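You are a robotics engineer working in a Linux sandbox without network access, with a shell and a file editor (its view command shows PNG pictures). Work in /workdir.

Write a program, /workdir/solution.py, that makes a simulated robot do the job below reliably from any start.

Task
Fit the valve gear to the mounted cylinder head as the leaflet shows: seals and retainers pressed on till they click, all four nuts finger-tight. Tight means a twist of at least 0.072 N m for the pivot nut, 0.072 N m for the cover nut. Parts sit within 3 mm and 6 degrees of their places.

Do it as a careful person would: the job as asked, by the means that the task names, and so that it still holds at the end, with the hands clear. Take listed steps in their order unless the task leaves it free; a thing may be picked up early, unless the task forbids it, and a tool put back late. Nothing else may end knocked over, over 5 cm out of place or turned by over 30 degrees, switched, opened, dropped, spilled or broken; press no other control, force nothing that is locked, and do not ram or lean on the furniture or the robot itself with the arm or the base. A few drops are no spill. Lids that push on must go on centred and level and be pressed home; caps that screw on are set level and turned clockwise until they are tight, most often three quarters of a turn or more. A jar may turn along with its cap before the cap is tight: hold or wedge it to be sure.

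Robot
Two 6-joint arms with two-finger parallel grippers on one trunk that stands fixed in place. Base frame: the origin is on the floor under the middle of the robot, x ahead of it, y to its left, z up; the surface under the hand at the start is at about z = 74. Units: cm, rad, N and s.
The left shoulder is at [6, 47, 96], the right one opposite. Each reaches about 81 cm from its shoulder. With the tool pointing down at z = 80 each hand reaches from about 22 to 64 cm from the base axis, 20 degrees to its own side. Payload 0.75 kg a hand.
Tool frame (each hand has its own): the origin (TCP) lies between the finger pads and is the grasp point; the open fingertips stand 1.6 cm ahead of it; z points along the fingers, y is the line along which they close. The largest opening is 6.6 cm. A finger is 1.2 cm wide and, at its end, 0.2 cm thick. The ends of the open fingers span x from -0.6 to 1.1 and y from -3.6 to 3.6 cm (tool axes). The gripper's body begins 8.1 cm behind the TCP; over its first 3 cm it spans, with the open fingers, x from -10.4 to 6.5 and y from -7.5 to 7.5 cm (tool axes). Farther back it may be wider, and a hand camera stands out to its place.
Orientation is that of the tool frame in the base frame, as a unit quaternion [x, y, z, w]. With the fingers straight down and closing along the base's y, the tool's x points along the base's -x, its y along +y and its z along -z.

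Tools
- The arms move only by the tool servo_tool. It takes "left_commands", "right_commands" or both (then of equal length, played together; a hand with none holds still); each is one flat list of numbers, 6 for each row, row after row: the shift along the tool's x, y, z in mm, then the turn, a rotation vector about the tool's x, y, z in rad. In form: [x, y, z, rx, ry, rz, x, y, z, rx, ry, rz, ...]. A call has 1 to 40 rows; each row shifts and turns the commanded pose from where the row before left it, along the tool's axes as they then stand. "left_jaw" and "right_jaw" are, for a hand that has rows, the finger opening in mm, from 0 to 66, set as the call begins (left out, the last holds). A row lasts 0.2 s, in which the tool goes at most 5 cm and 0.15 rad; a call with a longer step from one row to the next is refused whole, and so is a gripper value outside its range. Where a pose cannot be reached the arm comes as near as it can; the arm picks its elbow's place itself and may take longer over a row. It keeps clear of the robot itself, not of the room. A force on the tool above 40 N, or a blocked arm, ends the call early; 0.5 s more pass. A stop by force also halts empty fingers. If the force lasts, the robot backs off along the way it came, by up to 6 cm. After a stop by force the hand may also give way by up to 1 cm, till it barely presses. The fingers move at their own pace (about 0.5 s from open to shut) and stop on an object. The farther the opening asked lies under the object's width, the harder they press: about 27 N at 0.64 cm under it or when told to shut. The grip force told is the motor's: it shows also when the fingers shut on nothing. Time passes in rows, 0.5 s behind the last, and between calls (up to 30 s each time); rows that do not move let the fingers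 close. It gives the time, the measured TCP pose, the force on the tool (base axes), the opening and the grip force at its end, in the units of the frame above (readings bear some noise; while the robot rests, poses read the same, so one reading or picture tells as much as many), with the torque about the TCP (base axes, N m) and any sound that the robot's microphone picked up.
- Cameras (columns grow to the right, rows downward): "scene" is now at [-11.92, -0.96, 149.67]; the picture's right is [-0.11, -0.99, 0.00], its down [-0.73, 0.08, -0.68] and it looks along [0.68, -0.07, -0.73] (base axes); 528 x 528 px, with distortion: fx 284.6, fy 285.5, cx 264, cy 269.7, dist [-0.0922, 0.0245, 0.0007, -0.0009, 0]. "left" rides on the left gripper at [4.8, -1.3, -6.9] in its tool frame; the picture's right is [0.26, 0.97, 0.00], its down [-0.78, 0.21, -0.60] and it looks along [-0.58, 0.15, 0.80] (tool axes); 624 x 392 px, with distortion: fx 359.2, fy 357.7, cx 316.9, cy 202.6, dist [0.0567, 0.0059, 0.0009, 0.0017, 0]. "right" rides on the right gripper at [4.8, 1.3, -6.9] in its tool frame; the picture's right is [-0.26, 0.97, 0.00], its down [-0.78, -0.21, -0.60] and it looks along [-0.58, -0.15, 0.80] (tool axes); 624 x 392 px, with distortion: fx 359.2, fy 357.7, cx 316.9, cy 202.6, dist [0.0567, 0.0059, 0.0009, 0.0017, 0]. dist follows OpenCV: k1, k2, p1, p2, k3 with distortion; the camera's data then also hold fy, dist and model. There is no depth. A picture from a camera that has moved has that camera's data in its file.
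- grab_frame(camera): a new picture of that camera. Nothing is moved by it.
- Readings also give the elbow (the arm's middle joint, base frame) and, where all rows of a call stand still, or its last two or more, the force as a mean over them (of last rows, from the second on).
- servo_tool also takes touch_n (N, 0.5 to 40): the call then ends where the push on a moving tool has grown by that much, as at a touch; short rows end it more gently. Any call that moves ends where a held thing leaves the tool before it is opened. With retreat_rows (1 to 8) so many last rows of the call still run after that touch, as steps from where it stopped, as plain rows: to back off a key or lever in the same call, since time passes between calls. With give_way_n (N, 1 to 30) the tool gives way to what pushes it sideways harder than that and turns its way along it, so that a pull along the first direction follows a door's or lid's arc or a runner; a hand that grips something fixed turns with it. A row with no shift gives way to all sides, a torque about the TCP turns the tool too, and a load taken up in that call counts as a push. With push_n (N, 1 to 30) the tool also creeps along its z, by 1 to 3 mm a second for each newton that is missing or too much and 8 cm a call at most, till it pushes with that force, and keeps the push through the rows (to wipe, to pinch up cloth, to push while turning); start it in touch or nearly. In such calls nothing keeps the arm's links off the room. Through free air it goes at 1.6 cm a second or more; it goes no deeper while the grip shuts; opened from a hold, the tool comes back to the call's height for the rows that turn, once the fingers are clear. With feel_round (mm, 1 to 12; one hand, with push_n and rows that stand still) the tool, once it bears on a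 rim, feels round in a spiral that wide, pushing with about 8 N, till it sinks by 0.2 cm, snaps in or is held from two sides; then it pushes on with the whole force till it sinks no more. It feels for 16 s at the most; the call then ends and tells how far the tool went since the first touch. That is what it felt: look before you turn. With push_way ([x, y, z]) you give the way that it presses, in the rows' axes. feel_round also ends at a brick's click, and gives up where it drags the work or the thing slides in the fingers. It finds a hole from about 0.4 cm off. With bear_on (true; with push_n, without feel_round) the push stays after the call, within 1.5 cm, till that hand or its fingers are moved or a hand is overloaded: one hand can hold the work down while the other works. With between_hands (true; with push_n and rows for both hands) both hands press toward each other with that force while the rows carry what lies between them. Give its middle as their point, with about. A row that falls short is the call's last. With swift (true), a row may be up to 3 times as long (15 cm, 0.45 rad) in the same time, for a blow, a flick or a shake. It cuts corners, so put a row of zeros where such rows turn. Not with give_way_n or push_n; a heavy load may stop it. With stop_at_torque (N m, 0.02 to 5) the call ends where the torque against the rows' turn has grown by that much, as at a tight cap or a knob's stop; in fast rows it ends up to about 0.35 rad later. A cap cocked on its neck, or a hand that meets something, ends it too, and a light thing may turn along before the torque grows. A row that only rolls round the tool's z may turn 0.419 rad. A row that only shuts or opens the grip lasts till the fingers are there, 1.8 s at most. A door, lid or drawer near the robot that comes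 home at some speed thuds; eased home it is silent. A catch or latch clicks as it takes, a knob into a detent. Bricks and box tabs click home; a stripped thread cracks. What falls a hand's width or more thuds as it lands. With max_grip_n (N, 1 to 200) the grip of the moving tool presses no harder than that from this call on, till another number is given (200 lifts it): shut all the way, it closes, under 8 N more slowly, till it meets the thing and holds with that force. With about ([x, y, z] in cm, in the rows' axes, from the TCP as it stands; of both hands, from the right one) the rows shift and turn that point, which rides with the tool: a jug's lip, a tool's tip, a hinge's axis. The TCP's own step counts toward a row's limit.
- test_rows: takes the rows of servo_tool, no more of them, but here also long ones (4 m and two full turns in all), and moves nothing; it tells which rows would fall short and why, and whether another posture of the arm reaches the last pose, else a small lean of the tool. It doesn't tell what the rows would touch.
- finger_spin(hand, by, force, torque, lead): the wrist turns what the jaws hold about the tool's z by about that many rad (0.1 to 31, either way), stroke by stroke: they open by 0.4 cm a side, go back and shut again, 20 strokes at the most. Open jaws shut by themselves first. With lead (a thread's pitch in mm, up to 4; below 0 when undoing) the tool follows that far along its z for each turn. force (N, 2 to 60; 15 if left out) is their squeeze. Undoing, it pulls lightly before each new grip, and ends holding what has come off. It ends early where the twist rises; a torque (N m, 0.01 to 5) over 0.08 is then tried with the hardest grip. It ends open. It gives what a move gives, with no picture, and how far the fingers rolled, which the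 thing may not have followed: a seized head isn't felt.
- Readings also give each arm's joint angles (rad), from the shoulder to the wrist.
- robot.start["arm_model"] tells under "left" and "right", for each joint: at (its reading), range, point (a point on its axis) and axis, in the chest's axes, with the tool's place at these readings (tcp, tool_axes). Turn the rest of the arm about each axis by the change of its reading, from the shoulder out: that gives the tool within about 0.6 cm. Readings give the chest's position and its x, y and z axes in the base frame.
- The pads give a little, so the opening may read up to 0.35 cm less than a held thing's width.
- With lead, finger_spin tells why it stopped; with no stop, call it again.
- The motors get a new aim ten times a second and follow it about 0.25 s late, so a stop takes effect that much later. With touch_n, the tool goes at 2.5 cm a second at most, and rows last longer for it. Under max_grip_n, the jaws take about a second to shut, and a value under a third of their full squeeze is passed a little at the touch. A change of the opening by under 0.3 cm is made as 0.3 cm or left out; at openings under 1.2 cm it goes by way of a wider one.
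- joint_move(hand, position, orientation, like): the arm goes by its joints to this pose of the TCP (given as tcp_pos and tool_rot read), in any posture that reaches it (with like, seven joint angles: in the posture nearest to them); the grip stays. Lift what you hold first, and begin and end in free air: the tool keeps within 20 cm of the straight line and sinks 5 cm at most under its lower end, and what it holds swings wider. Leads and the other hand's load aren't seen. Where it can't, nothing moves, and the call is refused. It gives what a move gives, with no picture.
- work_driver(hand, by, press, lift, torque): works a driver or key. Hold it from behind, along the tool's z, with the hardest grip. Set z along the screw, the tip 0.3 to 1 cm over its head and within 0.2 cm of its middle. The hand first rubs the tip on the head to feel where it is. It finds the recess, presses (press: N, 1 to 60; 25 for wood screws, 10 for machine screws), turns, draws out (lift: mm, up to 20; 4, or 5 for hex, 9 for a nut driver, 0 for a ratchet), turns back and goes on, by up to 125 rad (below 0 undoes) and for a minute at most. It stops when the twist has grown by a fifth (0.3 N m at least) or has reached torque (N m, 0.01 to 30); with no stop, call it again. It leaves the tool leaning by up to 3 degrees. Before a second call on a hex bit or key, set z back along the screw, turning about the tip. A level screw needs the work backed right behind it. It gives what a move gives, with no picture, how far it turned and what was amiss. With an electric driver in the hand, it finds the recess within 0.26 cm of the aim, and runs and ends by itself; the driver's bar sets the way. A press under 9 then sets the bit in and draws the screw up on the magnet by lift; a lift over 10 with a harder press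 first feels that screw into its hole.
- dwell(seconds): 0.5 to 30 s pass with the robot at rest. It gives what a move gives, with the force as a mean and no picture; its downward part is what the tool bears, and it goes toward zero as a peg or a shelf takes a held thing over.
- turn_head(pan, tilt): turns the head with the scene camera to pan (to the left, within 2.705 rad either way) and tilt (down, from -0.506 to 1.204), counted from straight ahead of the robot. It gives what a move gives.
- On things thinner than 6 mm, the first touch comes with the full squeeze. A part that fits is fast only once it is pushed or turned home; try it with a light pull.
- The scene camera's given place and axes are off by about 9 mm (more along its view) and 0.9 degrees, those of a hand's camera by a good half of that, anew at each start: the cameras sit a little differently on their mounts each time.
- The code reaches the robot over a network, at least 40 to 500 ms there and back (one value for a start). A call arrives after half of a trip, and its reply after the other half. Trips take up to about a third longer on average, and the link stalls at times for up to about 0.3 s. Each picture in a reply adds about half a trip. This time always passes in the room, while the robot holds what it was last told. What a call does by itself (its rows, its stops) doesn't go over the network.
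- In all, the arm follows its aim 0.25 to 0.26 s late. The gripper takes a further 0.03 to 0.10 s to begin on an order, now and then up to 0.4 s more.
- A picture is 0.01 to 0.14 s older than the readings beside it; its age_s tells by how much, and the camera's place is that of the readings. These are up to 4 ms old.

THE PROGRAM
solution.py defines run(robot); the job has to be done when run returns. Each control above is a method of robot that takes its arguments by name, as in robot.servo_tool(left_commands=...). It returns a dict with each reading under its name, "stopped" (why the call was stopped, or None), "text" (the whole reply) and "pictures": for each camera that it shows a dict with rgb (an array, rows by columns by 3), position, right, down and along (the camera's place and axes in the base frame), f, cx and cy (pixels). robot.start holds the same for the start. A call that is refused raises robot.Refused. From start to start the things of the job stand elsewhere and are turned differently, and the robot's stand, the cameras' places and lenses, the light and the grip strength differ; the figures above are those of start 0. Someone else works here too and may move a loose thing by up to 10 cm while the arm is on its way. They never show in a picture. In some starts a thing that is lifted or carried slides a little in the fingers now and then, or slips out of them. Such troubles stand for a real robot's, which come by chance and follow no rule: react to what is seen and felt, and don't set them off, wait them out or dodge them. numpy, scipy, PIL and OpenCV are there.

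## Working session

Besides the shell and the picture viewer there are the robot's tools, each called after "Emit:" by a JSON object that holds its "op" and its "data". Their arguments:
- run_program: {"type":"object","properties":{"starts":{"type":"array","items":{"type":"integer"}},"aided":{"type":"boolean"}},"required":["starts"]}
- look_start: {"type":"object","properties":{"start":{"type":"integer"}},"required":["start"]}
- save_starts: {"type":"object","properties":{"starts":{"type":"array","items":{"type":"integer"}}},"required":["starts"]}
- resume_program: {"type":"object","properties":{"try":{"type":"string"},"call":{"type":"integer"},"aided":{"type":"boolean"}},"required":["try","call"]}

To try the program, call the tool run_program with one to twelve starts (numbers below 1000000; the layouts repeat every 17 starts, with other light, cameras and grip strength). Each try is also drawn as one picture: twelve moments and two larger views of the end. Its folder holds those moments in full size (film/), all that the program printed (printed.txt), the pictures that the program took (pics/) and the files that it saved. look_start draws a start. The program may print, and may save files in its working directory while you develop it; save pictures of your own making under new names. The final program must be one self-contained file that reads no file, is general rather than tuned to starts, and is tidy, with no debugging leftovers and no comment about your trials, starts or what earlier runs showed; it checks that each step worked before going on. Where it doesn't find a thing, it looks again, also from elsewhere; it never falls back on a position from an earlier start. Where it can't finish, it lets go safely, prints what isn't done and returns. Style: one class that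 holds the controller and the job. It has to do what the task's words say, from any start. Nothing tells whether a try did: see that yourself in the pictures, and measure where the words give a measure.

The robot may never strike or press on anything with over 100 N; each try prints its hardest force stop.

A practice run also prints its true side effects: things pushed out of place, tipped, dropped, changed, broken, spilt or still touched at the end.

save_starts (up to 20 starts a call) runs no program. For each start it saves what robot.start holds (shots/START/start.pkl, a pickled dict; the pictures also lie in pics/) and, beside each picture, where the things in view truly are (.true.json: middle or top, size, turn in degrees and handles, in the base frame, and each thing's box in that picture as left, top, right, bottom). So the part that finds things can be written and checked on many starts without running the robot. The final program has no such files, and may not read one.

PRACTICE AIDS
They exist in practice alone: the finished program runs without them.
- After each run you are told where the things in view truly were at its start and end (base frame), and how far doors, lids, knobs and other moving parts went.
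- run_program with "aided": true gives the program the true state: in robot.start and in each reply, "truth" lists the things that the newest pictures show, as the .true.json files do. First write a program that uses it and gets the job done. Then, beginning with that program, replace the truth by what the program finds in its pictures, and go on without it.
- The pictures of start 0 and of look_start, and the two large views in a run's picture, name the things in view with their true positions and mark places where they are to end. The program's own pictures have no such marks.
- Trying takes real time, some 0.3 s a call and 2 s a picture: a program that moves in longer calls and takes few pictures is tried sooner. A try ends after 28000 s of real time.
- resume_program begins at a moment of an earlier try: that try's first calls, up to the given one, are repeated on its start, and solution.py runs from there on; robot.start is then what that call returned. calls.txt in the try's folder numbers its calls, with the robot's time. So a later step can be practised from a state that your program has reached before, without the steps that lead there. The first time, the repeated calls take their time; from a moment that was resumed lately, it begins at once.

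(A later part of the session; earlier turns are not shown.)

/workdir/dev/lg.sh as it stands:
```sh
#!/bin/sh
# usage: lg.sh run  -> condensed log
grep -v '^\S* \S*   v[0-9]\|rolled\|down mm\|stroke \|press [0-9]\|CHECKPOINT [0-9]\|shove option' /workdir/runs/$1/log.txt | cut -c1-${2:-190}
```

```bash
cd /workdir; cat src/g_plan.py
```

```text
    # ----------------------------------------------------------------------- planning

    def clearance(self, tool, opening, skip=None, load=None, limit=1.5):
        """How far the hand, and a (shape, pose in the hand) that it carries, keep from the things, table and trunk."""
        gap = min(limit, apply(tool, self.shell)[:, 2].min() - TABLE - 0.6, trunk_gap(tool, opening))
        hand = fingers_form(round(min(opening, 6.6), 1), True)
        for form, place in [(hand, tool)] + ([(load[0], tool @ load[1])] if load else []):
            back, middle = inv(place), apply(place, form.centre)
            low = apply(place, form.corners)[:, 2].min()
            for thing in self.things:
                if thing is not skip and norm(middle_of(thing) - middle) < form.radius + thing.form.radius + limit:
                    cloud = self.clouds[thing.name]
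                    cloud = cloud[cloud @ thing.pose[2, :3] > low - thing.pose[2, 3] - limit - 1]
                    gap = gap_to(form, apply(back @ thing.pose, cloud), gap)
        return gap

    def room(self, arm, tool, opening, limit=1.5):
        """The clearance of a hand with what it now holds."""
        held = arm.holds
        if not held:
            return self.clearance(tool, opening, limit=limit)
        low = apply(tool @ held.place, held.thing.form.corners)[:, 2].min() - TABLE
        return min(self.clearance(tool, arm.opening, held.thing, (held.thing.form, held.place), limit), low + 0.5)

    def gap_between(self, arm, q, other_q=None):
        """How far an arm in this posture keeps from the other one, loads included."""
        sets = []
        for each, joints in ((arm, q), (self.partner(arm), self.partner(arm).q if other_q is None else other_q)):
            tool, points, _ = forward(each.links, joints + each.error[:6], True)
            loads = [[*apply(tool @ held.place, held.thing.form.centre), held.thing.form.radius] for held in [each.holds] if held]
            sets.append(np.vstack([balls_round(tool, points[2], points[3]), *loads]))
        mine, its = sets[0][:, None], sets[1]
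        return (np.linalg.norm((mine - its)[..., :3], axis=2) - (mine + its)[..., 3]).min()

    def strain(self, arm, *tools):
        """How ill a pose, and those that follow it in one motion, suit the arm; infinite out of reach."""
        worst, last = 0.0, None
        for tool in tools:
            q = self.joints_for(arm, tool)
            if (q is None or q[2] < 0.42 or q[4] < 0.2 or abs(q[5]) > 2.98
                    or (last is not None and np.abs(q - last).max() > 1.6)
                    or (tool[0, 3] < 36 and trunk_gap(forward(arm.links, q), 3) < -0.3)):
                return math.inf
            cost = (3 * (max(0.8 - q[2], 0) / 0.4) ** 2 + max(0.55 - q[4], 0) * 3 + max(abs(q[5]) - 2.8, 0) * 5
                    + 0.3 * abs(q[3]))
            worst, last = max(worst, cost if last is None else 0.6 * cost), q
        return worst

    @staticmethod
    def holds_of(name, higher=0.0):
        """All the ways to hold a part: the tool's pose in its frame, and the pose, maybe askew, in which it is taken."""
        holds, tilts = [], np.arange(0, 76 if name == "rod" else 51, 5) * DEG
        for (x, y, z, heading, width, cost), tilt, over in itertools.product(grips_of(name), tilts, (0, 1)):
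            dip = 0.56 * math.sin(tilt)
            z = min(z, dip - 0.3) if name == "gasket" else max(z + higher, dip + (0.2 if name == "cover nut" else 0.1))
            slant = abs(tilt - 30 * DEG) if over else tilt + 30 * DEG
            for skew in np.array([0, -15, 15, -30, 30] if x and PERIOD[name] > math.pi else [0]) * DEG:
                holds.append(Record(place=hand_pose([x, y, z], heading, tilt, over), width=width,
                                    take=hand_pose([x, y, z], heading + skew, tilt, over),
                                    kind=(x, y, heading, over, round(tilt / (20 * DEG))),
                                    span=width / math.cos(skew) + 2.2 * abs(math.tan(skew)), slant=(slant / (30 * DEG)) ** 2,
                                    cost=cost + tilt + 4 * max(tilt - 35 * DEG, 0) + 7 * abs(skew)))
        return holds

    @staticmethod
    def turns_of(place, period):
        """The poses in which a thing of this symmetry looks as it does at the place."""
        step = period or 10 * DEG
        return [place @ pose(yaw=step * k) for k in range(round(2 * math.pi / step))]

    @staticmethod
    def dip_of(tool, opening):
        """By how much a pose has to be raised to keep the fingertips off the table."""
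        return max(TABLE + 0.04 - apply(tool, fingers_form(round(opening, 1)).corners)[:, 2].min(), 0.0)

    @staticmethod
    def rise_of(thing):
        """How far a thing has to be lifted to come free."""
        if thing.seat:
            return max(TABLE + thing.seat.entry + 1.0 - thing.pose[2, 3], 1.8)
        return 4.0 if thing.base else 1.8

    def stand_off(self, arm, tool, skip):
        """A pose behind and above a grasp from which the camera sees the thing, or None."""
        for back, up in ((5, 2), (4, 4), (6, 0.5), (2, 6), (3, 1.5), (1.5, 3.5)):
            place = shifted(tool, up * UP - back * tool[:3, 2])
            _, down, along = apply(inv(place @ arm.mount), apply(tool, [0, 0, 1.6]))
            if abs(down) < 0.44 * along and self.strain(arm, tool, place) < math.inf and all(
                    self.clearance(blend(shifted(tool, 1.2 * UP), place, share), 2.5 + share, skip) > 0.4 for share in (1, 0.5)):
                return place
        return None

    def reach_cost(self, arm, thing, place, grip, width, least=0.14):
        """The cost of taking or leaving a thing at this place, with the tool at the pose grip in its frame."""
        dip = self.dip_of(place @ grip, width)
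        tool, things, gap = shifted(place @ grip, dip * UP), self.things, 1.5
        for up in (0, 1.2):
            gap = self.clearance(shifted(tool, up * UP), width + 0.9, thing, limit=gap)
            if gap < least or dip > 0.4:
                return math.inf
        self.things = [Record(**{**vars(thing), "pose": place})]
        own = self.clearance(tool, width + 0.7, limit=0.3)
        self.things = things
        if own < least - 0.02 or self.stand_off(arm, tool, thing) is None:
            return math.inf
        return 1.5 * max(1.2 - gap, 0) ** 2 + 3 * (0.3 - own) + 12 * dip

    def depth_for(self, place, grip, width, spot, thing=None):
        """How low the hand can take a part toward its seat, and the hand's least clearance on the way."""
        lowest, least, z, step = math.inf, 0.6, spot.entry + 1, 0.6
        while step > 0.1 and lowest > spot.leave:
            gap = self.clearance(shifted(place, (z - spot.place[2, 3]) * UP) @ grip, width + 0.4, thing, limit=0.6)
            if gap >= 0.14:
                lowest, least = z, min(least, gap)
            elif lowest == math.inf:
                break
            else:
                step /= 2
            z = max(lowest - step, spot.leave)
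        return lowest, least

    def seat_cost(self, hold, place, spot, thing):
        lowest, least = self.depth_for(place, hold.place, hold.width, spot, thing)
        if lowest > max(min(spot.entry - 1.2, spot.gates[-1] - 0.4), spot.leave + 0.01):
            return math.inf
        for angle in (20, 40, 60) if "nut" in spot.name else ():
            turned = place @ pose(UP * (spot.leave - spot.place[2, 3]), -angle * DEG) @ hold.place
            least = min(least, self.clearance(turned, hold.width + 0.8, thing, limit=0.6))
        return 0.6 * (lowest - spot.leave) + 2 * (0.6 - least) if least >= 0.14 else math.inf

    def choices(self, arm, grip, places, moves=(), rise=0.0):
        """Rows of (strain, pose), best first, for the places that the arm reaches, also after moves or a rise."""
        tools = np.array([move @ grip for move in (np.eye(4), *moves)])
        rows = [(self.strain(arm, *(place @ tools), *[shifted(place @ grip, rise * UP)] * bool(rise)), place) for place in places]
        return sorted([row for row in rows if row[0] < math.inf], key=lambda row: row[0])

    @staticmethod
    def cheapest(rows, extra):
        """The row of (cost, choice) that is best once a further, slowly reckoned cost is added."""
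        best = (math.inf, None)
        for cost, choice in rows:
            if cost >= best[0] - 0.05:
                break
            best = min(best, (cost + extra(choice), choice), key=lambda row: row[0])
        return best

    @staticmethod
    def ranked(ways, rough, exact, count):
        """The best rows of (exact cost, way); a way's rough cost is no higher and quick to reckon."""
        rows = []
        for way in sorted(ways, key=rough):
            if rough(way) == math.inf or (len(rows) >= count and rough(way) > rows[count - 1][0]):
                break
            rows = sorted(rows + [(exact(way), way)], key=lambda row: row[0])
        return [row for row in rows[:count] if row[0] < math.inf]

    def ways_for(self, thing, higher=0.0):
        """For each arm and hold, the poses of the thing in which the arm reaches it."""
        starts = self.turns_of(thing.pose, PERIOD[thing.name])
        if has_toppled(thing):
            starts += [start @ pose(2 * thing.form.centre, axes=turn([math.pi, 0, 0])) for start in starts]
        ways = [Record(arm=arm, hold=hold, take=None, taking=self.choices(arm, hold.take, starts, rise=self.rise_of(thing)))
                for arm in self.arms for hold in self.holds_of(thing.name, higher)]
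        for way in ways:
            way.hold.cost += 1.5 * self.shunned[way.arm.name, way.hold.kind]
            way.rough_take = way.taking[0][0] + way.hold.cost if way.taking else math.inf
        return ways

    def take_cost(self, thing, way):
        way.take = way.take or self.cheapest(way.taking,
                                             lambda at: self.reach_cost(way.arm, thing, at, way.hold.take, way.hold.span))
        return way.take[0] + way.hold.cost

    def takers(self, thing, ways, count):
        return self.ranked(ways, lambda way: way.rough_take, lambda way: self.take_cost(thing, way), count)

    def blindness(self, arm, name, hold):
        """A cost for a hold in which the camera sees a part badly: the rod's foot, the gasket's ears, the others' bores."""
        if name == "rocker" and hold.kind[0]:
            return math.inf
        if name not in ("gasket", "rod"):
            return hold.slant * (0.1 if name in ("cover", "pivot nut", "cover nut") else 0.6)
        view = Record(**{**vars(arm.view), "pose": hold.place @ arm.mount, "held": [(fingers_form(0.6), inv(arm.mount))]})
        if name == "rod":
            return 0.5 * max(4 - sees(view, np.outer(np.arange(8), UP), margin=0.05).sum(), 0)
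        points = self.forms["gasket"].points[::6]
        beside = np.abs(apply(inv(hold.place), points[sees(view, points, margin=0.2)])[:, 1])
        return 2.0 * (not sees(view, EARS, margin=0.2).any()) + 4.0 * (np.sum(beside > 3) < 4)

    def plan_carry(self, thing, spot):
        """How to take a thing on toward its seat: straight there, or first to a better place or stance."""
        if has_toppled(thing) and thing.name != "rod":
            return self.plan_righting(thing)
        ends, ways = self.turns_of(self.head.pose @ spot.place, spot.period), self.ways_for(thing)
        if not self.takers(thing, ways, 1):
            return None
        turns = [pose(UP, -angle * DEG) for angle in (30, 60) if "nut" in thing.name]
        for way in ways:
            way.fit, way.fitting = None, self.choices(way.arm, way.hold.place, ends, turns, spot.entry + 1.3 - spot.place[2, 3])
            way.blind = self.blindness(way.arm, thing.name, way.hold)
            way.rough_fit = way.fitting[0][0] + way.blind if way.fitting else math.inf

        def fit_cost(way):
            way.fit = way.fit or self.cheapest(way.fitting, lambda at: self.seat_cost(way.hold, at, spot, thing))
            return way.fit[0] + way.blind

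        plan = None
        for cost, way in self.ranked(ways, lambda w: w.rough_take + w.rough_fit,
                                     lambda w: self.take_cost(thing, w) + fit_cost(w), 1):
            plan = Record(cost=cost, arm=way.arm, hold=way.hold, start=way.take[1], end=way.fit[1], final=True)
        if plan and (plan.cost < 4.5 or thing.name == "gasket"):
            return plan
        sides = [[way for way in ways if way.arm is arm] for arm in self.arms]
        takers = [row for side in sides for row in self.takers(thing, side, 10)]
        fitters = [row for side in sides * bool(takers)
                   for row in self.ranked(side, lambda w: w.rough_fit + w.hold.cost, lambda w: fit_cost(w) + w.hold.cost, 7)]
        return self.plan_stop(thing, takers, fitters, plan) if fitters else plan

    def plan_stop(self, thing, takers, fitters, plan):
        """Improves on a plan, if it can, by setting the thing down where a better hold can take it over."""
        rows = []
        for turns in self.free_poses(thing):
            legs = [sorted([(cost + strain, (way, at)) for cost, way in ways
                            for strain, at in self.choices(way.arm, way.hold.place, turns)[:3]], key=lambda leg: leg[0])
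                    for ways in (takers, fitters)]
            if all(legs):
                rows.append((legs[0][0][0] + legs[1][0][0] + 2.5, legs))
        for rough, legs in sorted(rows, key=lambda row: row[0])[:80]:
            if plan and rough > plan.cost - 0.3:
                break
            best = [self.cheapest(side[:6], lambda leg: self.reach_cost(leg[0].arm, thing, leg[1], leg[0].hold.place,
                                                                        leg[0].hold.width)) for side in legs]
            cost = best[0][0] + best[1][0] + 2.5
            if cost < (plan.cost if plan else math.inf):
                way, end = best[0][1]
                plan = Record(cost=cost, arm=way.arm, hold=way.hold, start=way.take[1], end=end, final=False)
        return plan

    def footprints(self, thing):
        """Points on the bench that other things stand on or over."""
        points = np.vstack([apply(other.pose, self.clouds[other.name][::5]) for other in self.things if other is not thing])
        return points * [1, 1, 0] + (TABLE + 0.1) * UP

    def free_places(self, thing, count):
        """The roomiest places of the bench for a thing, not far from the middle of the arms' reach."""
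        taken, rows, chosen = self.footprints(thing), [], []
        radius = np.linalg.norm(thing.form.corners[:, :2], axis=1).max()
        for x, y in itertools.product(np.arange(radius - 23, 10, 1.5), np.arange(radius - 38, 38 - radius, 2)):
            place = apply(self.head.pose, [x, y, 0]) * [1, 1, 0] + TABLE * UP
            room = np.linalg.norm(taken - place, axis=1).min() - 0.75 * radius
            if room > 0.8 and max(-x, abs(y) - 5) > 9 + 0.7 * radius:
                rows.append((min(room, 4.0) - 0.08 * abs(place[1]) - 0.1 * abs(place[0] - 37), place))
< truncated lines 254-278 >
...or nearly."""
        rows, places = [], self.free_places(thing, 5)
        for arm, (point, line, width), side, tilt, over in itertools.product(
                self.arms, pinches_of(thing.name), (1, -1), np.array([10, 20, 30, 35, 40, 45]) * DEG, (0, 1)):
            across = thing.pose[:3, :3] @ line
            axes = tool_axes(bearing(across) + side * math.pi / 2, tilt, over)
            tool = pose(apply(thing.pose, point) - 1.1 * axes[:, 2], axes=axes)
            tool = shifted(tool, self.dip_of(tool, width) * UP)
            grip, kind = inv(thing.pose) @ tool, (round(yaw_of(tool @ pose(axes=about_y(math.pi)))), over)
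            left = max(self.slant_in_hand(thing, grip)[0] - 55 * DEG, 0)
            if abs(across[2]) < 0.25:
                cost = self.strain(arm, tool, shifted(tool, 1.8 * UP)) + tilt + 1.5 * self.shunned[arm.name, kind]
                hold = Record(place=grip, take=grip, width=width, span=width, kind=kind)
                rows.append((cost + (left / (30 * DEG)) ** 2, Record(arm=arm, hold=hold, start=thing.pose, end=None,
                                                                     final=False, left=left)))

        def further(plan):
            cost = self.reach_cost(plan.arm, thing, thing.pose, plan.hold.place, plan.hold.width)
            if cost < math.inf:
                cost += self.plan_release(plan.arm, thing, plan.hold.place, plan.hold.width, places)[0]
            return cost - (plan.left / (30 * DEG)) ** 2

        cost, plan = self.cheapest(sorted(rows, key=lambda row: row[0]), further)
        return plan and Record(**vars(plan), cost=cost)

    @staticmethod
    def slant_in_hand(thing, grip):
        """By what angle, and about which of the tool's axes, a held part leans when the fingers point down."""
        top = grip[2, :3] * (-np.sign(grip[2, 2]) if thing.name in TWO_ENDED else 1)
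        return math.acos(np.clip(-top[2], -1, 1)), unit(np.cross(-UP, top))

    def plan_release(self, arm, thing, grip, width, places):
        """The cost and the tool's pose for letting a part go low over the bench, as upright as the hand can hold it."""
        (slant, axis), rows = self.slant_in_hand(thing, grip), []
        for tilt in np.unique(np.minimum(np.arange(30, 66, 5) * DEG, slant)):
            tool = pose(axes=tool_axes(0, 0, 0) @ turn(-axis * tilt))
            part = apply(tool @ inv(grip), thing.form.corners)
            low = min(part[:, 2].min(), apply(tool, fingers_form(round(width + 1.2, 1)).corners)[:, 2].min(),
                      apply(tool, self.shell)[:, 2].min() - 1.0) - 0.15
            tool, fall = shifted(tool, [*-part.mean(0)[:2], -low]), part[:, 2].min() - low
            for place, yaw in itertools.product(places * bool(fall < 1.3), np.arange(0, 360, 20) * DEG):
                at = pose(place, yaw) @ tool
                cost = self.strain(arm, at, shifted(at, -2.5 * at[:3, 2]), shifted(at, 2 * UP))
                cost += 0.3 * max(self.head.pose[0, 3] - 13 - place[0], 0)
                rows.append((cost + ((slant - tilt) / (30 * DEG)) ** 2 + 0.5 * fall, at))

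        def crowding(at):
            gap = self.clearance(at, width + 1.2, thing, (thing.form, inv(grip)), 0.5)
            return 0.0 if gap >= 0.5 else math.inf

        return self.cheapest(sorted(rows, key=lambda row: row[0]), crowding)

    def within_reach(self, thing, spot, place):
        """Whether, when its turn comes, a hand can take a part from this place, and from a little beside it too."""
        things, earlier = self.things, self.seats[:self.seats.index(spot)]
        gone = {other.name for other in earlier} - {spot.name}
        self.things = [other for other in things if other is not thing and (other.seat or other.name not in gone)]
        self.things += [self.new_thing(other.name, self.head.pose @ other.place) for other in earlier if not other.part]
        fine = all(self.plan_carry(self.new_thing(thing.name, shifted(place, 0.5 * way)), spot)
                   for way in (level(bearing((self.head.pose - place)[:2, 3])), level(0)))
        self.things = things
        return fine

    def pushers(self):
        """What can push a part: shut fingers, a rod in the hand, or one that is first taken from the stand."""
        out, foot = [], pose(0.25 * UP)
        for arm in self.arms:
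            if arm.holds:
                load = (arm.holds.thing.form, arm.holds.place)
                out.append(Record(arm=arm, grip=foot @ inv(arm.holds.place), load=load, rod=None, cost=0.0))
            else:
                out += [Record(arm=arm, grip=hand_pose((0.2 + 0.56 * math.sin(tilt)) * UP, 0, tilt, over), load=None,
                               rod=None, cost=tilt + 0.5 * (1 - over))
                        for tilt in np.arange(0, 51, 10) * DEG for over in (0, 1)]
        for rod in [rod for rod in self.loose("rod") if rod.base and not any(arm.holds for arm in self.arms)]:
            out += [Record(arm=way.arm, grip=foot @ way.hold.place, load=(rod.form, inv(way.hold.place)), rod=rod,
                           cost=cost + 2 + 0.5 * self.blindness(way.arm, "rod", way.hold), hold=way.hold, start=way.take[1])
                    for cost, way in self.takers(rod, self.ways_for(rod, 0.7), 44)]
        return out

    def plan_push(self, thing, pushers, way, length):
        """The cost and the means for pushing a part so far along this way."""
        middle = middle_of(thing) * [1, 1, 0] + TABLE * UP
        points = apply(thing.pose, self.clouds[thing.name]) - middle
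        rear, rows = middle + way * (points @ way)[np.abs(points @ np.cross(way, UP)) < 0.6].min(), []
        for pusher in pushers:
            lead = 1.05 if pusher.load else 1.4
            shift = (length + lead - 0.4) * way
            for place in self.turns_of(pose(rear - lead * way), 10 * DEG):
                tool = place @ pusher.grip
                cost = self.strain(pusher.arm, tool, shifted(tool, shift), shifted(tool, 3.5 * UP))
                rows.append((pusher.cost + cost, Record(**vars(pusher), place=place, shift=shift)))

        def crowding(push):
            gap = 1.0
            for share, up in ((0, 0), (1, 0), (0.5, 0), (0, 2)):
                tool = shifted(push.place @ push.grip, share * push.shift + up * UP)
                gap = self.clearance(tool, 0.6 if push.load else 0, thing if share else push.rod, push.load, gap)
                if gap < 0.3:
                    return math.inf
            return (5 + 20 * self.shunned[push.arm.name, "push"]) * (1 - gap) ** 2

        return self.cheapest(sorted(rows, key=lambda row: row[0]), crowding)

    def plan_shove(self, thing, spot):
        """The next push on the shortest free way to a place where a hand can take the part, or None."""
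        others = np.vstack([apply(other.pose, self.clouds[other.name]) for other in self.things if other is not thing])
        pushers, ways = self.pushers(), [level(yaw_of(self.head.pose) + k * math.pi / 8) for k in range(16)]

        def gap(shift):
            return gap_to(thing.form, apply(inv(shifted(thing.pose, shift)), others), 0.6)

        least, front, best = gap(0 * UP) - 0.1, self.head.pose[0, 3] - 23 + thing.form.radius, (math.inf, None)
        for distance in np.arange(1.5, 16, 1.5):
            ways = [way for way in ways if gap(distance * way) > least and middle_of(thing)[0] + distance * way[0] > front]
            for way in ways:
                if 1.5 * distance + 1 < best[0] and self.within_reach(thing, spot, shifted(thing.pose, distance * way)):
                    cost, push = self.plan_push(thing, pushers, way, min(distance + 0.5, 3.5))
                    self.note("  shove option", distance, round(bearing(way) / DEG), cost)
                    best = min(best, (cost + 1.5 * distance, push), key=lambda row: row[0])
                    ways = [other for other in ways if other is not way]
        return best[1]

    def plan_press(self, spot):
        """The arm and the tool's axes for pressing a part home; a way that was tried before counts as worse."""
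        rows = []
        for arm, heading, tilt, over in itertools.product(self.arms, np.arange(0, 360, 15), np.arange(0, 41, 5), (0, 1)):
            axes = tool_axes(heading * DEG, tilt * DEG, over)
            tools = [pressing_pose(spot, self.head.pose, axes, z) for z in (spot.place[2, 3], spot.entry + 1.2)]
            turning = norm(step_between(self.tool(arm), tools[0])[3:])
            cost = self.strain(arm, *tools) + 2 * tilt * DEG + 0.2 * turning + 0.5 * arm.parked
            rows.append((cost + 0.6 * self.shunned[arm.name, heading // 60], (arm, heading, tools[0])))

        def crowding(choice):
            room = self.clearance(choice[2], PRESSED[spot.name][1] + 0.6, spot.part, limit=0.4)
            return 6 * (0.4 - room) if room > 0.1 else math.inf

        _, choice = self.cheapest(sorted(rows, key=lambda row: row[0]), crowding)
        if choice is None:
            raise Trouble(f"no hand can press the {spot.name}")
        self.shunned[choice[0].name, choice[1] // 60] += 1
        self.note("PRESS", choice[0].name, choice[1], 180 - lean_of(choice[2]) / DEG)
        return choice[0], choice[2][:3, :3]

    def plan_strokes(self, spot, width):
        """The arm, the hand's tilt and the range of headings for turning a nut on its stud."""
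        best = (math.inf, None)
        for arm, tilt, over in itertools.product(self.arms, np.arange(0, 51, 5) * DEG, (0, 1)):
            headings = bearing(self.head.pose[:3, 3] - arm.links.shoulder) + np.arange(120, -121, -10) * DEG
            tools = [stroke_pose(spot, self.head.pose, spot.place[2, 3], heading, tilt, over) for heading in headings]
            costs = np.array([max(self.strain(arm, shifted(tool, up * UP)) for up in (0, 1)) for tool in tools])
            if np.sum(costs < math.inf) < 7 or tilt + costs.min() > best[0]:
                continue
            for k in np.flatnonzero(costs < math.inf):
                room = self.clearance(tools[k], width + 0.9, spot.part, limit=0.5)
                costs[k] += 8 * (0.5 - room) if room > 0 else math.inf
            for steps, extra in ((12, 0.0), (6, 1.0)):
                for k in range(len(headings) - steps):
                    cost = costs[k:k + steps + 1].max() + extra + tilt + 0.5 * over
                    if cost < best[0] and self.line(arm, tools[k:k + steps + 1], tools[k]):
                        best = (cost, Record(arm=arm, tilt=tilt, over=over, first=headings[k], last=headings[k + steps]))
        if best[1] is None:
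            raise Trouble(f"no hand can turn the {spot.name}")
        return best[1]

    def plan_watch(self, arm, goal):
        """The other arm's posture from which its camera best shows what the working hand's leaves in doubt, or None."""
        held, other, tool = arm.holds, self.partner(arm), self.tool(arm)
        form, place, low = held.thing.form, tool @ held.place, self.joints_near(arm, goal)
        marks, others = apply(place, self.marks_of(arm)), [(thing.form, thing.pose) for thing in self.things]

        def told(eye, hands):
            view = Record(**{**vars(arm.view), "pose": eye, "held": [(hand, inv(eye) @ at) for hand, at in hands]})
            edge = outline(view, form, place, others)
            weights = edge.weights * min(0.6, 60 / (edge.weights.sum() + 1e-9))
            return self.weight_of(view, edge.jacobian.T @ (edge.jacobian * weights[:, None]), place)

        known = np.diag(np.repeat([0.3, 2 * DEG], 3) ** -2.0) + 0.25 * told(tool @ arm.mount, [(fingers_form(0.6), tool)])
        rates, best = np.vstack([carried_to(mark, place[:3, 3])[:3] for mark in marks]), (math.inf, None)
        for mark, swerve, tilt, distance in itertools.product(marks, np.arange(-1.2, 1.3, 0.3), (-15, 0, 15, 30), (24, 30, 36, 43)):
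            point = (mark + marks.mean(0)) / 2
            post = self.aim_at(other, point, distance, bearing(point - other.links.shoulder) + swerve, tilt * DEG, 0)
            q, strain = self.joints_for(other, post), self.strain(other, post)
            if strain < 3 and min(self.gap_between(other, q, at) for at in (arm.q, low)) > 4:
                info = known + told(post @ other.mount, [(fingers_form(6.6), post), (fingers_form(0.6, True), tool)])
                cost = math.sqrt(np.trace(rates @ np.linalg.solve(info, rates.T))) + 0.005 * strain
                if cost < best[0] and self.clearance(post, 6.6) >= 1.5:
                    best = (cost, q)
        self.note("WATCH", math.sqrt(np.trace(rates @ np.linalg.solve(known, rates.T))), best[0])
        return best[1]

    def travel(self, arm, goal, opening=None):
        """Takes the hand to a pose through free air, over whatever stands between."""
        if not self.partner(arm).parked:
            self.park(self.partner(arm))
        end = None if goal is None else self.joints_near(arm, goal)
        if end is None:
            raise Trouble("a pose is out of reach")
        self.swing(arm, end, opening)

    def swing(self, arm, end, opening=None):
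        held, width = arm.holds, max(arm.opening, opening or 0)

        def gap(q):
            return min(self.room(arm, self.tool(arm, q), width, 2.0), trunk_gap(forward(arm.links, q), width) + 0.5,
                       self.gap_between(arm, q))

        def raised(q, height):
            tool = self.tool(arm, q)
            rise = max(height - tool[2, 3], 0) / norm((tool[:3, 3] - arm.links.shoulder)[:2])
            return q - [0, min(rise, 0.5), 0, 0, -0.5 * min(rise, 0.5, arm.links.limits[4, 1] - 0.1 - q[4]), 0]

        far = norm(self.tool(arm, end)[:3, 3] - self.tool(arm)[:3, 3]) > 8 or np.abs(end - arm.q).max() > 0.5
        hang = held.thing.form.radius if held else 0
        needs, best = (gap(arm.q), gap(end)), (-math.inf, None)
        for height in TABLE + np.array([9 + hang if far else 0, 13, 17, 21, 25, 30, 35]):
            path = [arm.q, raised(arm.q, height), raised(end, height), end]
            counts = [int(np.abs(b - a).max() / 0.03) + 1 for a, b in zip(path, path[1:])]
            samples = np.vstack([np.linspace(a, b, n + 1)[1:] for a, b, n in zip(path, path[1:], counts)])
            worst = math.inf
            for q in samples[np.random.default_rng(0).permutation(len(samples))]:
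                need = min(1.5, *(0.7 * have + 12 * np.abs(q - at).max() for have, at in zip(needs, (arm.q, end))))
                worst = min(worst, gap(q) - need)
                if worst < min(best[0], 0):
                    break
            best = max(best, (worst, samples), key=lambda row: row[0])
            if worst >= 0:
                break
        if not arm.synced and needs[0] > 1.9:
            self.sync(arm)
        self.glide(arm, best[1], 4.0 if far else 2.0, opening=opening)

    def park(self, arm):
        self.swing(arm, self.joints_for(arm, pose([27, 44 * arm.side, 108], axes=tool_axes(0, 0, 0))))
        arm.parked = True
```

```bash
cd /workdir; cat src/j_job.py; sh dev/lg.sh 049_start110 | head -90
```

```text
    # -------------------------------------------------------------------------- the work

    def carry(self, thing, spot, plan):
        self.show_plan(plan, thing)
        self.tried = (plan.arm.name, plan.hold.kind)
        self.pick(thing, plan)
        if plan.end is None:
            self.put_aside(plan.arm)
        elif not plan.final:
            self.set_down(plan.arm, plan.end)
        elif "nut" in spot.name:
            self.start_nut(plan.arm, spot, plan.end)
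        else:
            self.put_on(plan.arm, spot, plan.end)

    def free_up(self, thing, spot):
        """Pushes a part over the bench till a hand can take it; tells whether there was a way to."""
        name, pushes = thing.name, 0
        while pushes < 8 and not self.within_reach(thing, spot, thing.pose):
            push = self.plan_shove(thing, spot)
            if push is None:
                break
            self.note("SHOVE", name, thing.pose[:2, 3], push.shift, push.arm.name, "rod" if push.load else "fingers", 180 - lean_of(push.grip) / DEG, push.grip[2, 0] > 0)
            self.shove(thing, push)
            thing, pushes = min(self.loose(name), key=lambda other: norm(middle_of(other) - middle_of(thing))), pushes + 1
        for arm in self.arms:
            if arm.holds:
                self.put_aside(arm)
        return pushes > 0

    def look_ahead(self):
        """While a rod is still free to push with, brings the small parts for the later steps within reach."""
        self.tried = "look ahead"
        for name in ("rocker", "pivot nut", "cover nut") * (self.shunned[self.tried] < 3):
            for thing in self.loose(name):
                if thing in self.things:
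                    self.free_up(thing, [spot for spot in self.seats if spot.name == name][-1])

    def fetch(self, spot):
        """Takes a part from the bench a step on toward its seat."""
        self.seek(spot.name)
        if spot.name == "rod":
            self.look_ahead()
        things = sorted(self.loose(spot.name), key=lambda thing: -thing.sure)[:self.needed()[spot.name]]
        for thing in sorted(things, key=lambda thing: -thing.pose[1, 3] * spot.place[1, 3]):
            plan = self.plan_carry(thing, spot)
            if plan:
                return self.carry(thing, spot, plan)
        if not any(self.free_up(thing, spot) for thing in things):
            raise Trouble(f"no hand can take the {spot.name}")

    def check(self, spot):
        """Inspects the part on a seat, and does what is still needed to get it home."""
        found = self.inspect(spot)
        if found.sure < SEEN:
            self.lose(spot.part, True)
            self.look_for_lost()
            if found.sure < 0.35 or not self.wanted()[spot.name]:
                raise Trouble(f"the {spot.name} is not on its seat")
        self.leave_on(spot, found.offset)
        if self.is_seated(spot, found.offset) and spot.efforts >= ("nut" in spot.name) + 2 * (spot.name in PRESSED):
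            spot.done = True
        elif "nut" in spot.name:
            self.tighten(spot)
        elif spot.name in PRESSED:
            self.press(spot)
        else:
            spot.part.base, spot.part.spread = None, np.array([0.3, 0.3, 0.3, 0.06, 0.06, spot.part.spread[5]])
            plan = self.plan_carry(spot.part, spot)
            if plan is None:
                raise Trouble(f"the {spot.name} is caught where no hand can take it")
            self.carry(spot.part, spot, plan)

    def recover(self, spot):
        """After a setback, frees the hands: what is still held goes back on the bench."""
        for arm in (arm for arm in self.arms if not arm.parked):
            held = arm.holds
            self.call("dwell", seconds=1.0)
            if held:
                offset = inv(self.head.pose) @ self.tool(arm) @ held.place
                over_seat = norm((offset - spot.place)[:2, 3]) < 1.2
                if arm.opening > 0.4 * held.hold.width:
                    rise = (spot.entry + 1.3 if over_seat else 3.4) - offset[2, 3]
                    self.slide(arm, shifted(self.tool(arm), max(rise, 0.1) * UP), speed=0.5, free=False)
                    self.put_aside(arm)
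                    continue
                arm.holds, held.thing.pose = None, self.head.pose @ offset
                self.lose(held.thing, True)
                if over_seat:
                    self.leave_on(spot, pose(spot.place[:3, 3], yaw_of(offset)))
            elif arm.squeeze > 3 and arm.opening > 0.2:
                self.grip(arm, arm.opening + 0.9)
            if self.clearance(self.tool(arm), arm.opening) < 1.5 or self.tool(arm)[2, 3] < TABLE + 5:
                self.back_off(arm)

    def install(self, spot):
        """Gets a part home on its seat, meeting whatever goes wrong on the way."""
        self.shunned.clear()
        upset = False
        for _ in range(24):
            try:
                self.tried = None
                (self.recover if upset else self.check if spot.part else self.fetch)(spot)
                upset = False
            except SETBACKS as trouble:
                print(f"{trouble}; trying again")
                self.note("TROUBLE", trouble)
                self.shunned[self.tried] += 1
                upset = True
            if spot.done and not upset:
                return
        raise Trouble(f"the {spot.name} could not be fitted")

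    def work(self):
        self.get_ready()
        try:
            self.survey()
        except SETBACKS as trouble:
            print(f"{trouble}; going on with what has been found")
        for spot in self.seats:
            self.install(spot)

    def withdraw(self):
        """Leaves what is still held on the bench, takes the hands away and tells what is not done."""
        undone = [spot for spot in self.seats if not spot.done]
        for _ in range(3):
            try:
                if undone and self.head:
                    self.recover(undone[0])
                for arm in self.arms:
                    self.park(arm)
                break
            except SETBACKS as trouble:
                print(trouble)
        for arm in self.arms:
            if arm.holds:
                self.let_go(arm)
        print("not done: " + ", ".join(spot.name for spot in undone) if undone else "the valve gear is fitted")


def run(robot):
    job = ValveGearJob(robot)
    try:
        job.work()
    except SETBACKS as trouble:
        print(trouble)
    job.withdraw()
8 #5 head [49.17  1.95] 0.75 leaflet [78.37  5.15] 0.97
35 #13 fingers [0.73 0.73 0.69 0.66] [0.27 0.26 0.28 0.27]
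71 #22 fingers [0.7  0.68 0.69 0.75] [0.63 0.6  0.65 0.63]
84 #24    finds [('sticks', 0.88, 0), ('gasket', 0.63, 0), ('plate', 0.98, 0), ('seal', 1.0, 0), ('rocker', 0.83, 0), ('spring', 0.92, 0)]
84 #24 explored right 831.03 {'seal': 1, 'spring': 1, 'retainer': 2, 'rod': 2, 'rocker': 1, 'pivot nut': 2, 'gasket': 1, 'cover': 1, 'cover nut': 2}
96 #26    finds [('rack', 1.08, 0), ('spring', 1.13, 0), ('pivot nut', 0.97, 0), ('seal', 0.93, 0), ('cover nut', 0.91, 0)]
96 #26 explored right 741.01 {'retainer': 2, 'rocker': 1, 'pivot nut': 1, 'gasket': 1, 'cover': 1, 'cover nut': 1}
111 #29    finds [('gasket', 0.95, 0), ('sticks', 0.82, 0), ('seal', 0.96, 0), ('spring', 0.84, 0)]
111 #29 explored right 658.87 {'retainer': 2, 'rocker': 1, 'pivot nut': 1, 'cover': 1, 'cover nut': 1}
121 #32    finds [('cover', 0.97, 0), ('cover nut', 1.03, 0), ('retainer', 0.86, 0), ('pivot nut', 0.62, 0)]
121 #32 explored left 571.62 {'retainer': 1, 'rocker': 1, 'pivot nut': 1}
132 #34    finds [('cover', 0.69, 0)]
132 #34 explored left 495.15 {'retainer': 1, 'rocker': 1, 'pivot nut': 1}
143 #36    finds [('retainer', 1.21, 0), ('rocker', 1.07, 0), ('pivot nut', 1.08, 0), ('cover nut', 1.02, 0), ('spring', 0.98, 0), ('seal', 0.98, 0), ('plate', 0.78, 0), ('pivot nut', 0.82, 
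143 #36 explored left 429.8 {'rocker': 1}
148 #38    finds [('rocker', 1.11, 0), ('retainer', 1.01, 0), ('cover nut', 1.01, 0)]
148 #38 explored left 373.19 {}
158 #40    finds [('cover', 0.99, 0), ('cover nut', 1.09, 0), ('pivot nut', 1.04, 0), ('seal', 0.96, 0)]
158 #40 explored left 346.94 {}
168 #42    finds [('cover', 1.05, 0), ('pivot nut', 1.07, 0), ('cover nut', 1.05, 0), ('retainer', 1.04, 0), ('retainer', 0.95, 0), ('spring', 0.81, 0), ('cover nut', 0.59, 0)]
168 #42 explored left 330.83 {}
181 #45    finds [('sticks', 0.92, 0), ('plate', 0.88, 0), ('pivot nut', 0.9, 0)]
181 #45 explored right 273.84 {}
191 #47    finds [('sticks', 0.89, 0), ('gasket', 0.89, 0)]
191 #47 explored right 238.66 {}
201 #49    finds [('sticks', 0.68, 0), ('gasket', 0.66, 0), ('seal', 0.97, 0), ('rocker', 0.65, 0)]
201 #49 explored right 215.33 {}
212 #51    finds [('retainer', 1.16, 0), ('spring', 1.05, 0), ('seal', 1.01, 0), ('pivot nut', 0.77, 0), ('cover nut', 0.68, 0)]
212 #51 explored right 195.04 {}
222 #54    finds [('cover', 1.07, 0)]
222 #54 explored left 184.69 {}
222 #54 THINGS [('head', 1.0), ('leaflet', 1.0), ('plate', np.float64(0.98)), ('seal', np.float64(1.0)), ('stand', 1.0), ('spring', np.float64(1.13)), ('rod', 1.0), ('rod', 1.0), ('gasket', 
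222 #54 CHECKPOINT S call 54
222 #54 SHOVE rocker [59.22 -1.33] [ 1.59 -3.84  0.  ] right rod 55.0 False
222 #54   before TRUE [-18.7 -14.9   0. ] yaw -35 tilt 0
258 #57    lean 0.85 39.59 0.61 TRUE [-9.5 20.   0.4] yaw 0 tilt 0
262 #59    lean 0.84 53.51 0.92 TRUE [-9.5 20.   0.4] yaw 0 tilt 0
270 #65 gripped rod 0.46 27.9
279 #68     swung score 0.84 len 45 [-1.5  1.8  0.6] [ 0.1  0.5 -0.6]
279 #68 WATCH 0.34 0.16
284 #71     swung score 0.84 len 48 [-0.  -0.8 -0.1] [-0.5 -0.1 -0. ]
284 #71     swung score 0.69 len 107 [ 0.2 -1.  -0.5] [-0.9  1.3 -0.6]
284 #71     crossed 0.85 0.69 107.86 [-0.02 -0.71 -0.5  -1.85  0.9  -0.41]
311 #79     swung score 0.72 len 53 [ -1.9   8.5 -26.2] [-12.8   1.9   1.7]
311 #79    finds [('cover nut', 0.97, 0), ('retainer', 0.86, 0), ('seal', 0.75, 0)]
311 #79 explored right 111.37 {'rocker': 1}
315 #81     swung score 0.68 len 58 [-2.3 -1.  -8.6] [-3.3  1.2  1.1]
315 #81    finds [('rocker', 0.93, 0), ('seal', 0.93, 0), ('spring', 0.9, 0)]
315 #81 explored right 100.64 {}
315 #81   after TRUE [ 9.  -3.1  0. ] yaw 71 tilt 0 expected [10.21 -6.37]
315 #81 SHOVE rocker [59.17 -1.13] [ 1.58 -3.84  0.  ] right rod 42.69 False
315 #81   before TRUE [ 9.  -3.1  0. ] yaw 71 tilt 0
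328 #83     swung score 0.83 len 50 [-19.2 -34.8   3.7] [-16.6   9.3   0.1]
328 #83 WATCH 0.34 0.15
333 #86     swung score 0.82 len 44 [0.  0.  0.2] [-0.  0. -0.]
333 #86     swung score 0.77 len 48 [ 2.2  1.5 -0.8] [ 1.  -0.6 -0. ]
333 #86     crossed 0.83 0.77 48.43 [ 1.77  2.51 -0.4   0.96 -0.66  0.01]
371 #97     swung score 0.81 len 54 [ -1.5   8.1 -26.6] [-10.6   0.7   1. ]
371 #97    finds [('cover nut', 1.08, 0), ('spring', 0.96, 0), ('rocker', 0.85, 0), ('seal', 0.93, 0), ('retainer', 0.77, 0)]
371 #97 explored right 106.27 {}
371 #97   after TRUE [ 9.  -3.1  0. ] yaw 71 tilt 0 expected [10.12 -6.1 ]
371 #97 SHOVE rocker [59.21 -1.26] [ 1.58 -3.84  0.  ] right rod 50.04 False
371 #97   before TRUE [ 9.  -3.1  0. ] yaw 71 tilt 0
386 #99     swung score 0.65 len 52 [-0.8 -5.2 -0.5] [-2.6  0.4  0.1]
386 #99 WATCH 0.34 0.14
390 #102     swung score 0.67 len 52 [-1.  -1.7 -0.1] [-0.8  0.5  0.1]
390 #102     swung score 0.76 len 65 [-10.7 -14.6  -0.6] [-6.1  2.9  0.5]
390 #102     crossed 0.32 0.76 65.31 [-10.72 -14.69  -0.69  -6.14   2.97   0.51]
417 #110    finds [('sticks', 0.57, 0), ('rocker', 0.97, 0)]
417 #110 explored left 81.18 {}
417 #110   after TRUE [ 9.  -3.1  0. ] yaw 71 tilt 0 expected [10.01 -6.18]
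417 #110 SHOVE rocker [59.34 -1.37] [ 1.58 -3.84  0.  ] right rod 60.25 False
417 #110   before TRUE [ 9.  -3.1  0. ] yaw 71 tilt 0
441 #113     swung score 0.78 len 64 [ 7.5 23.4  4.6] [21.  -4.9  1.2]
441 #113 WATCH 0.35 0.13
445 #116     swung score 0.77 len 63 [ 0.6  2.3 -0.6] [ 1.1 -0.3 -0.1]
445 #116     swung score 0.29 len 91 [ -5.6 -25.6  -9.8] [-13.9   1.9   0.2]
445 #116 TROUBLE a pose is out of reach
445 #116 CHECKPOINT t01 call 116
452 #120     swung score 0.77 len 60 [ 0.7  2.7 -1.3] [ 1.5 -0.4 -0.1]
471 #126 NO PLAN
504 #128 FINISHED
504 #128 cpu 143.12
```

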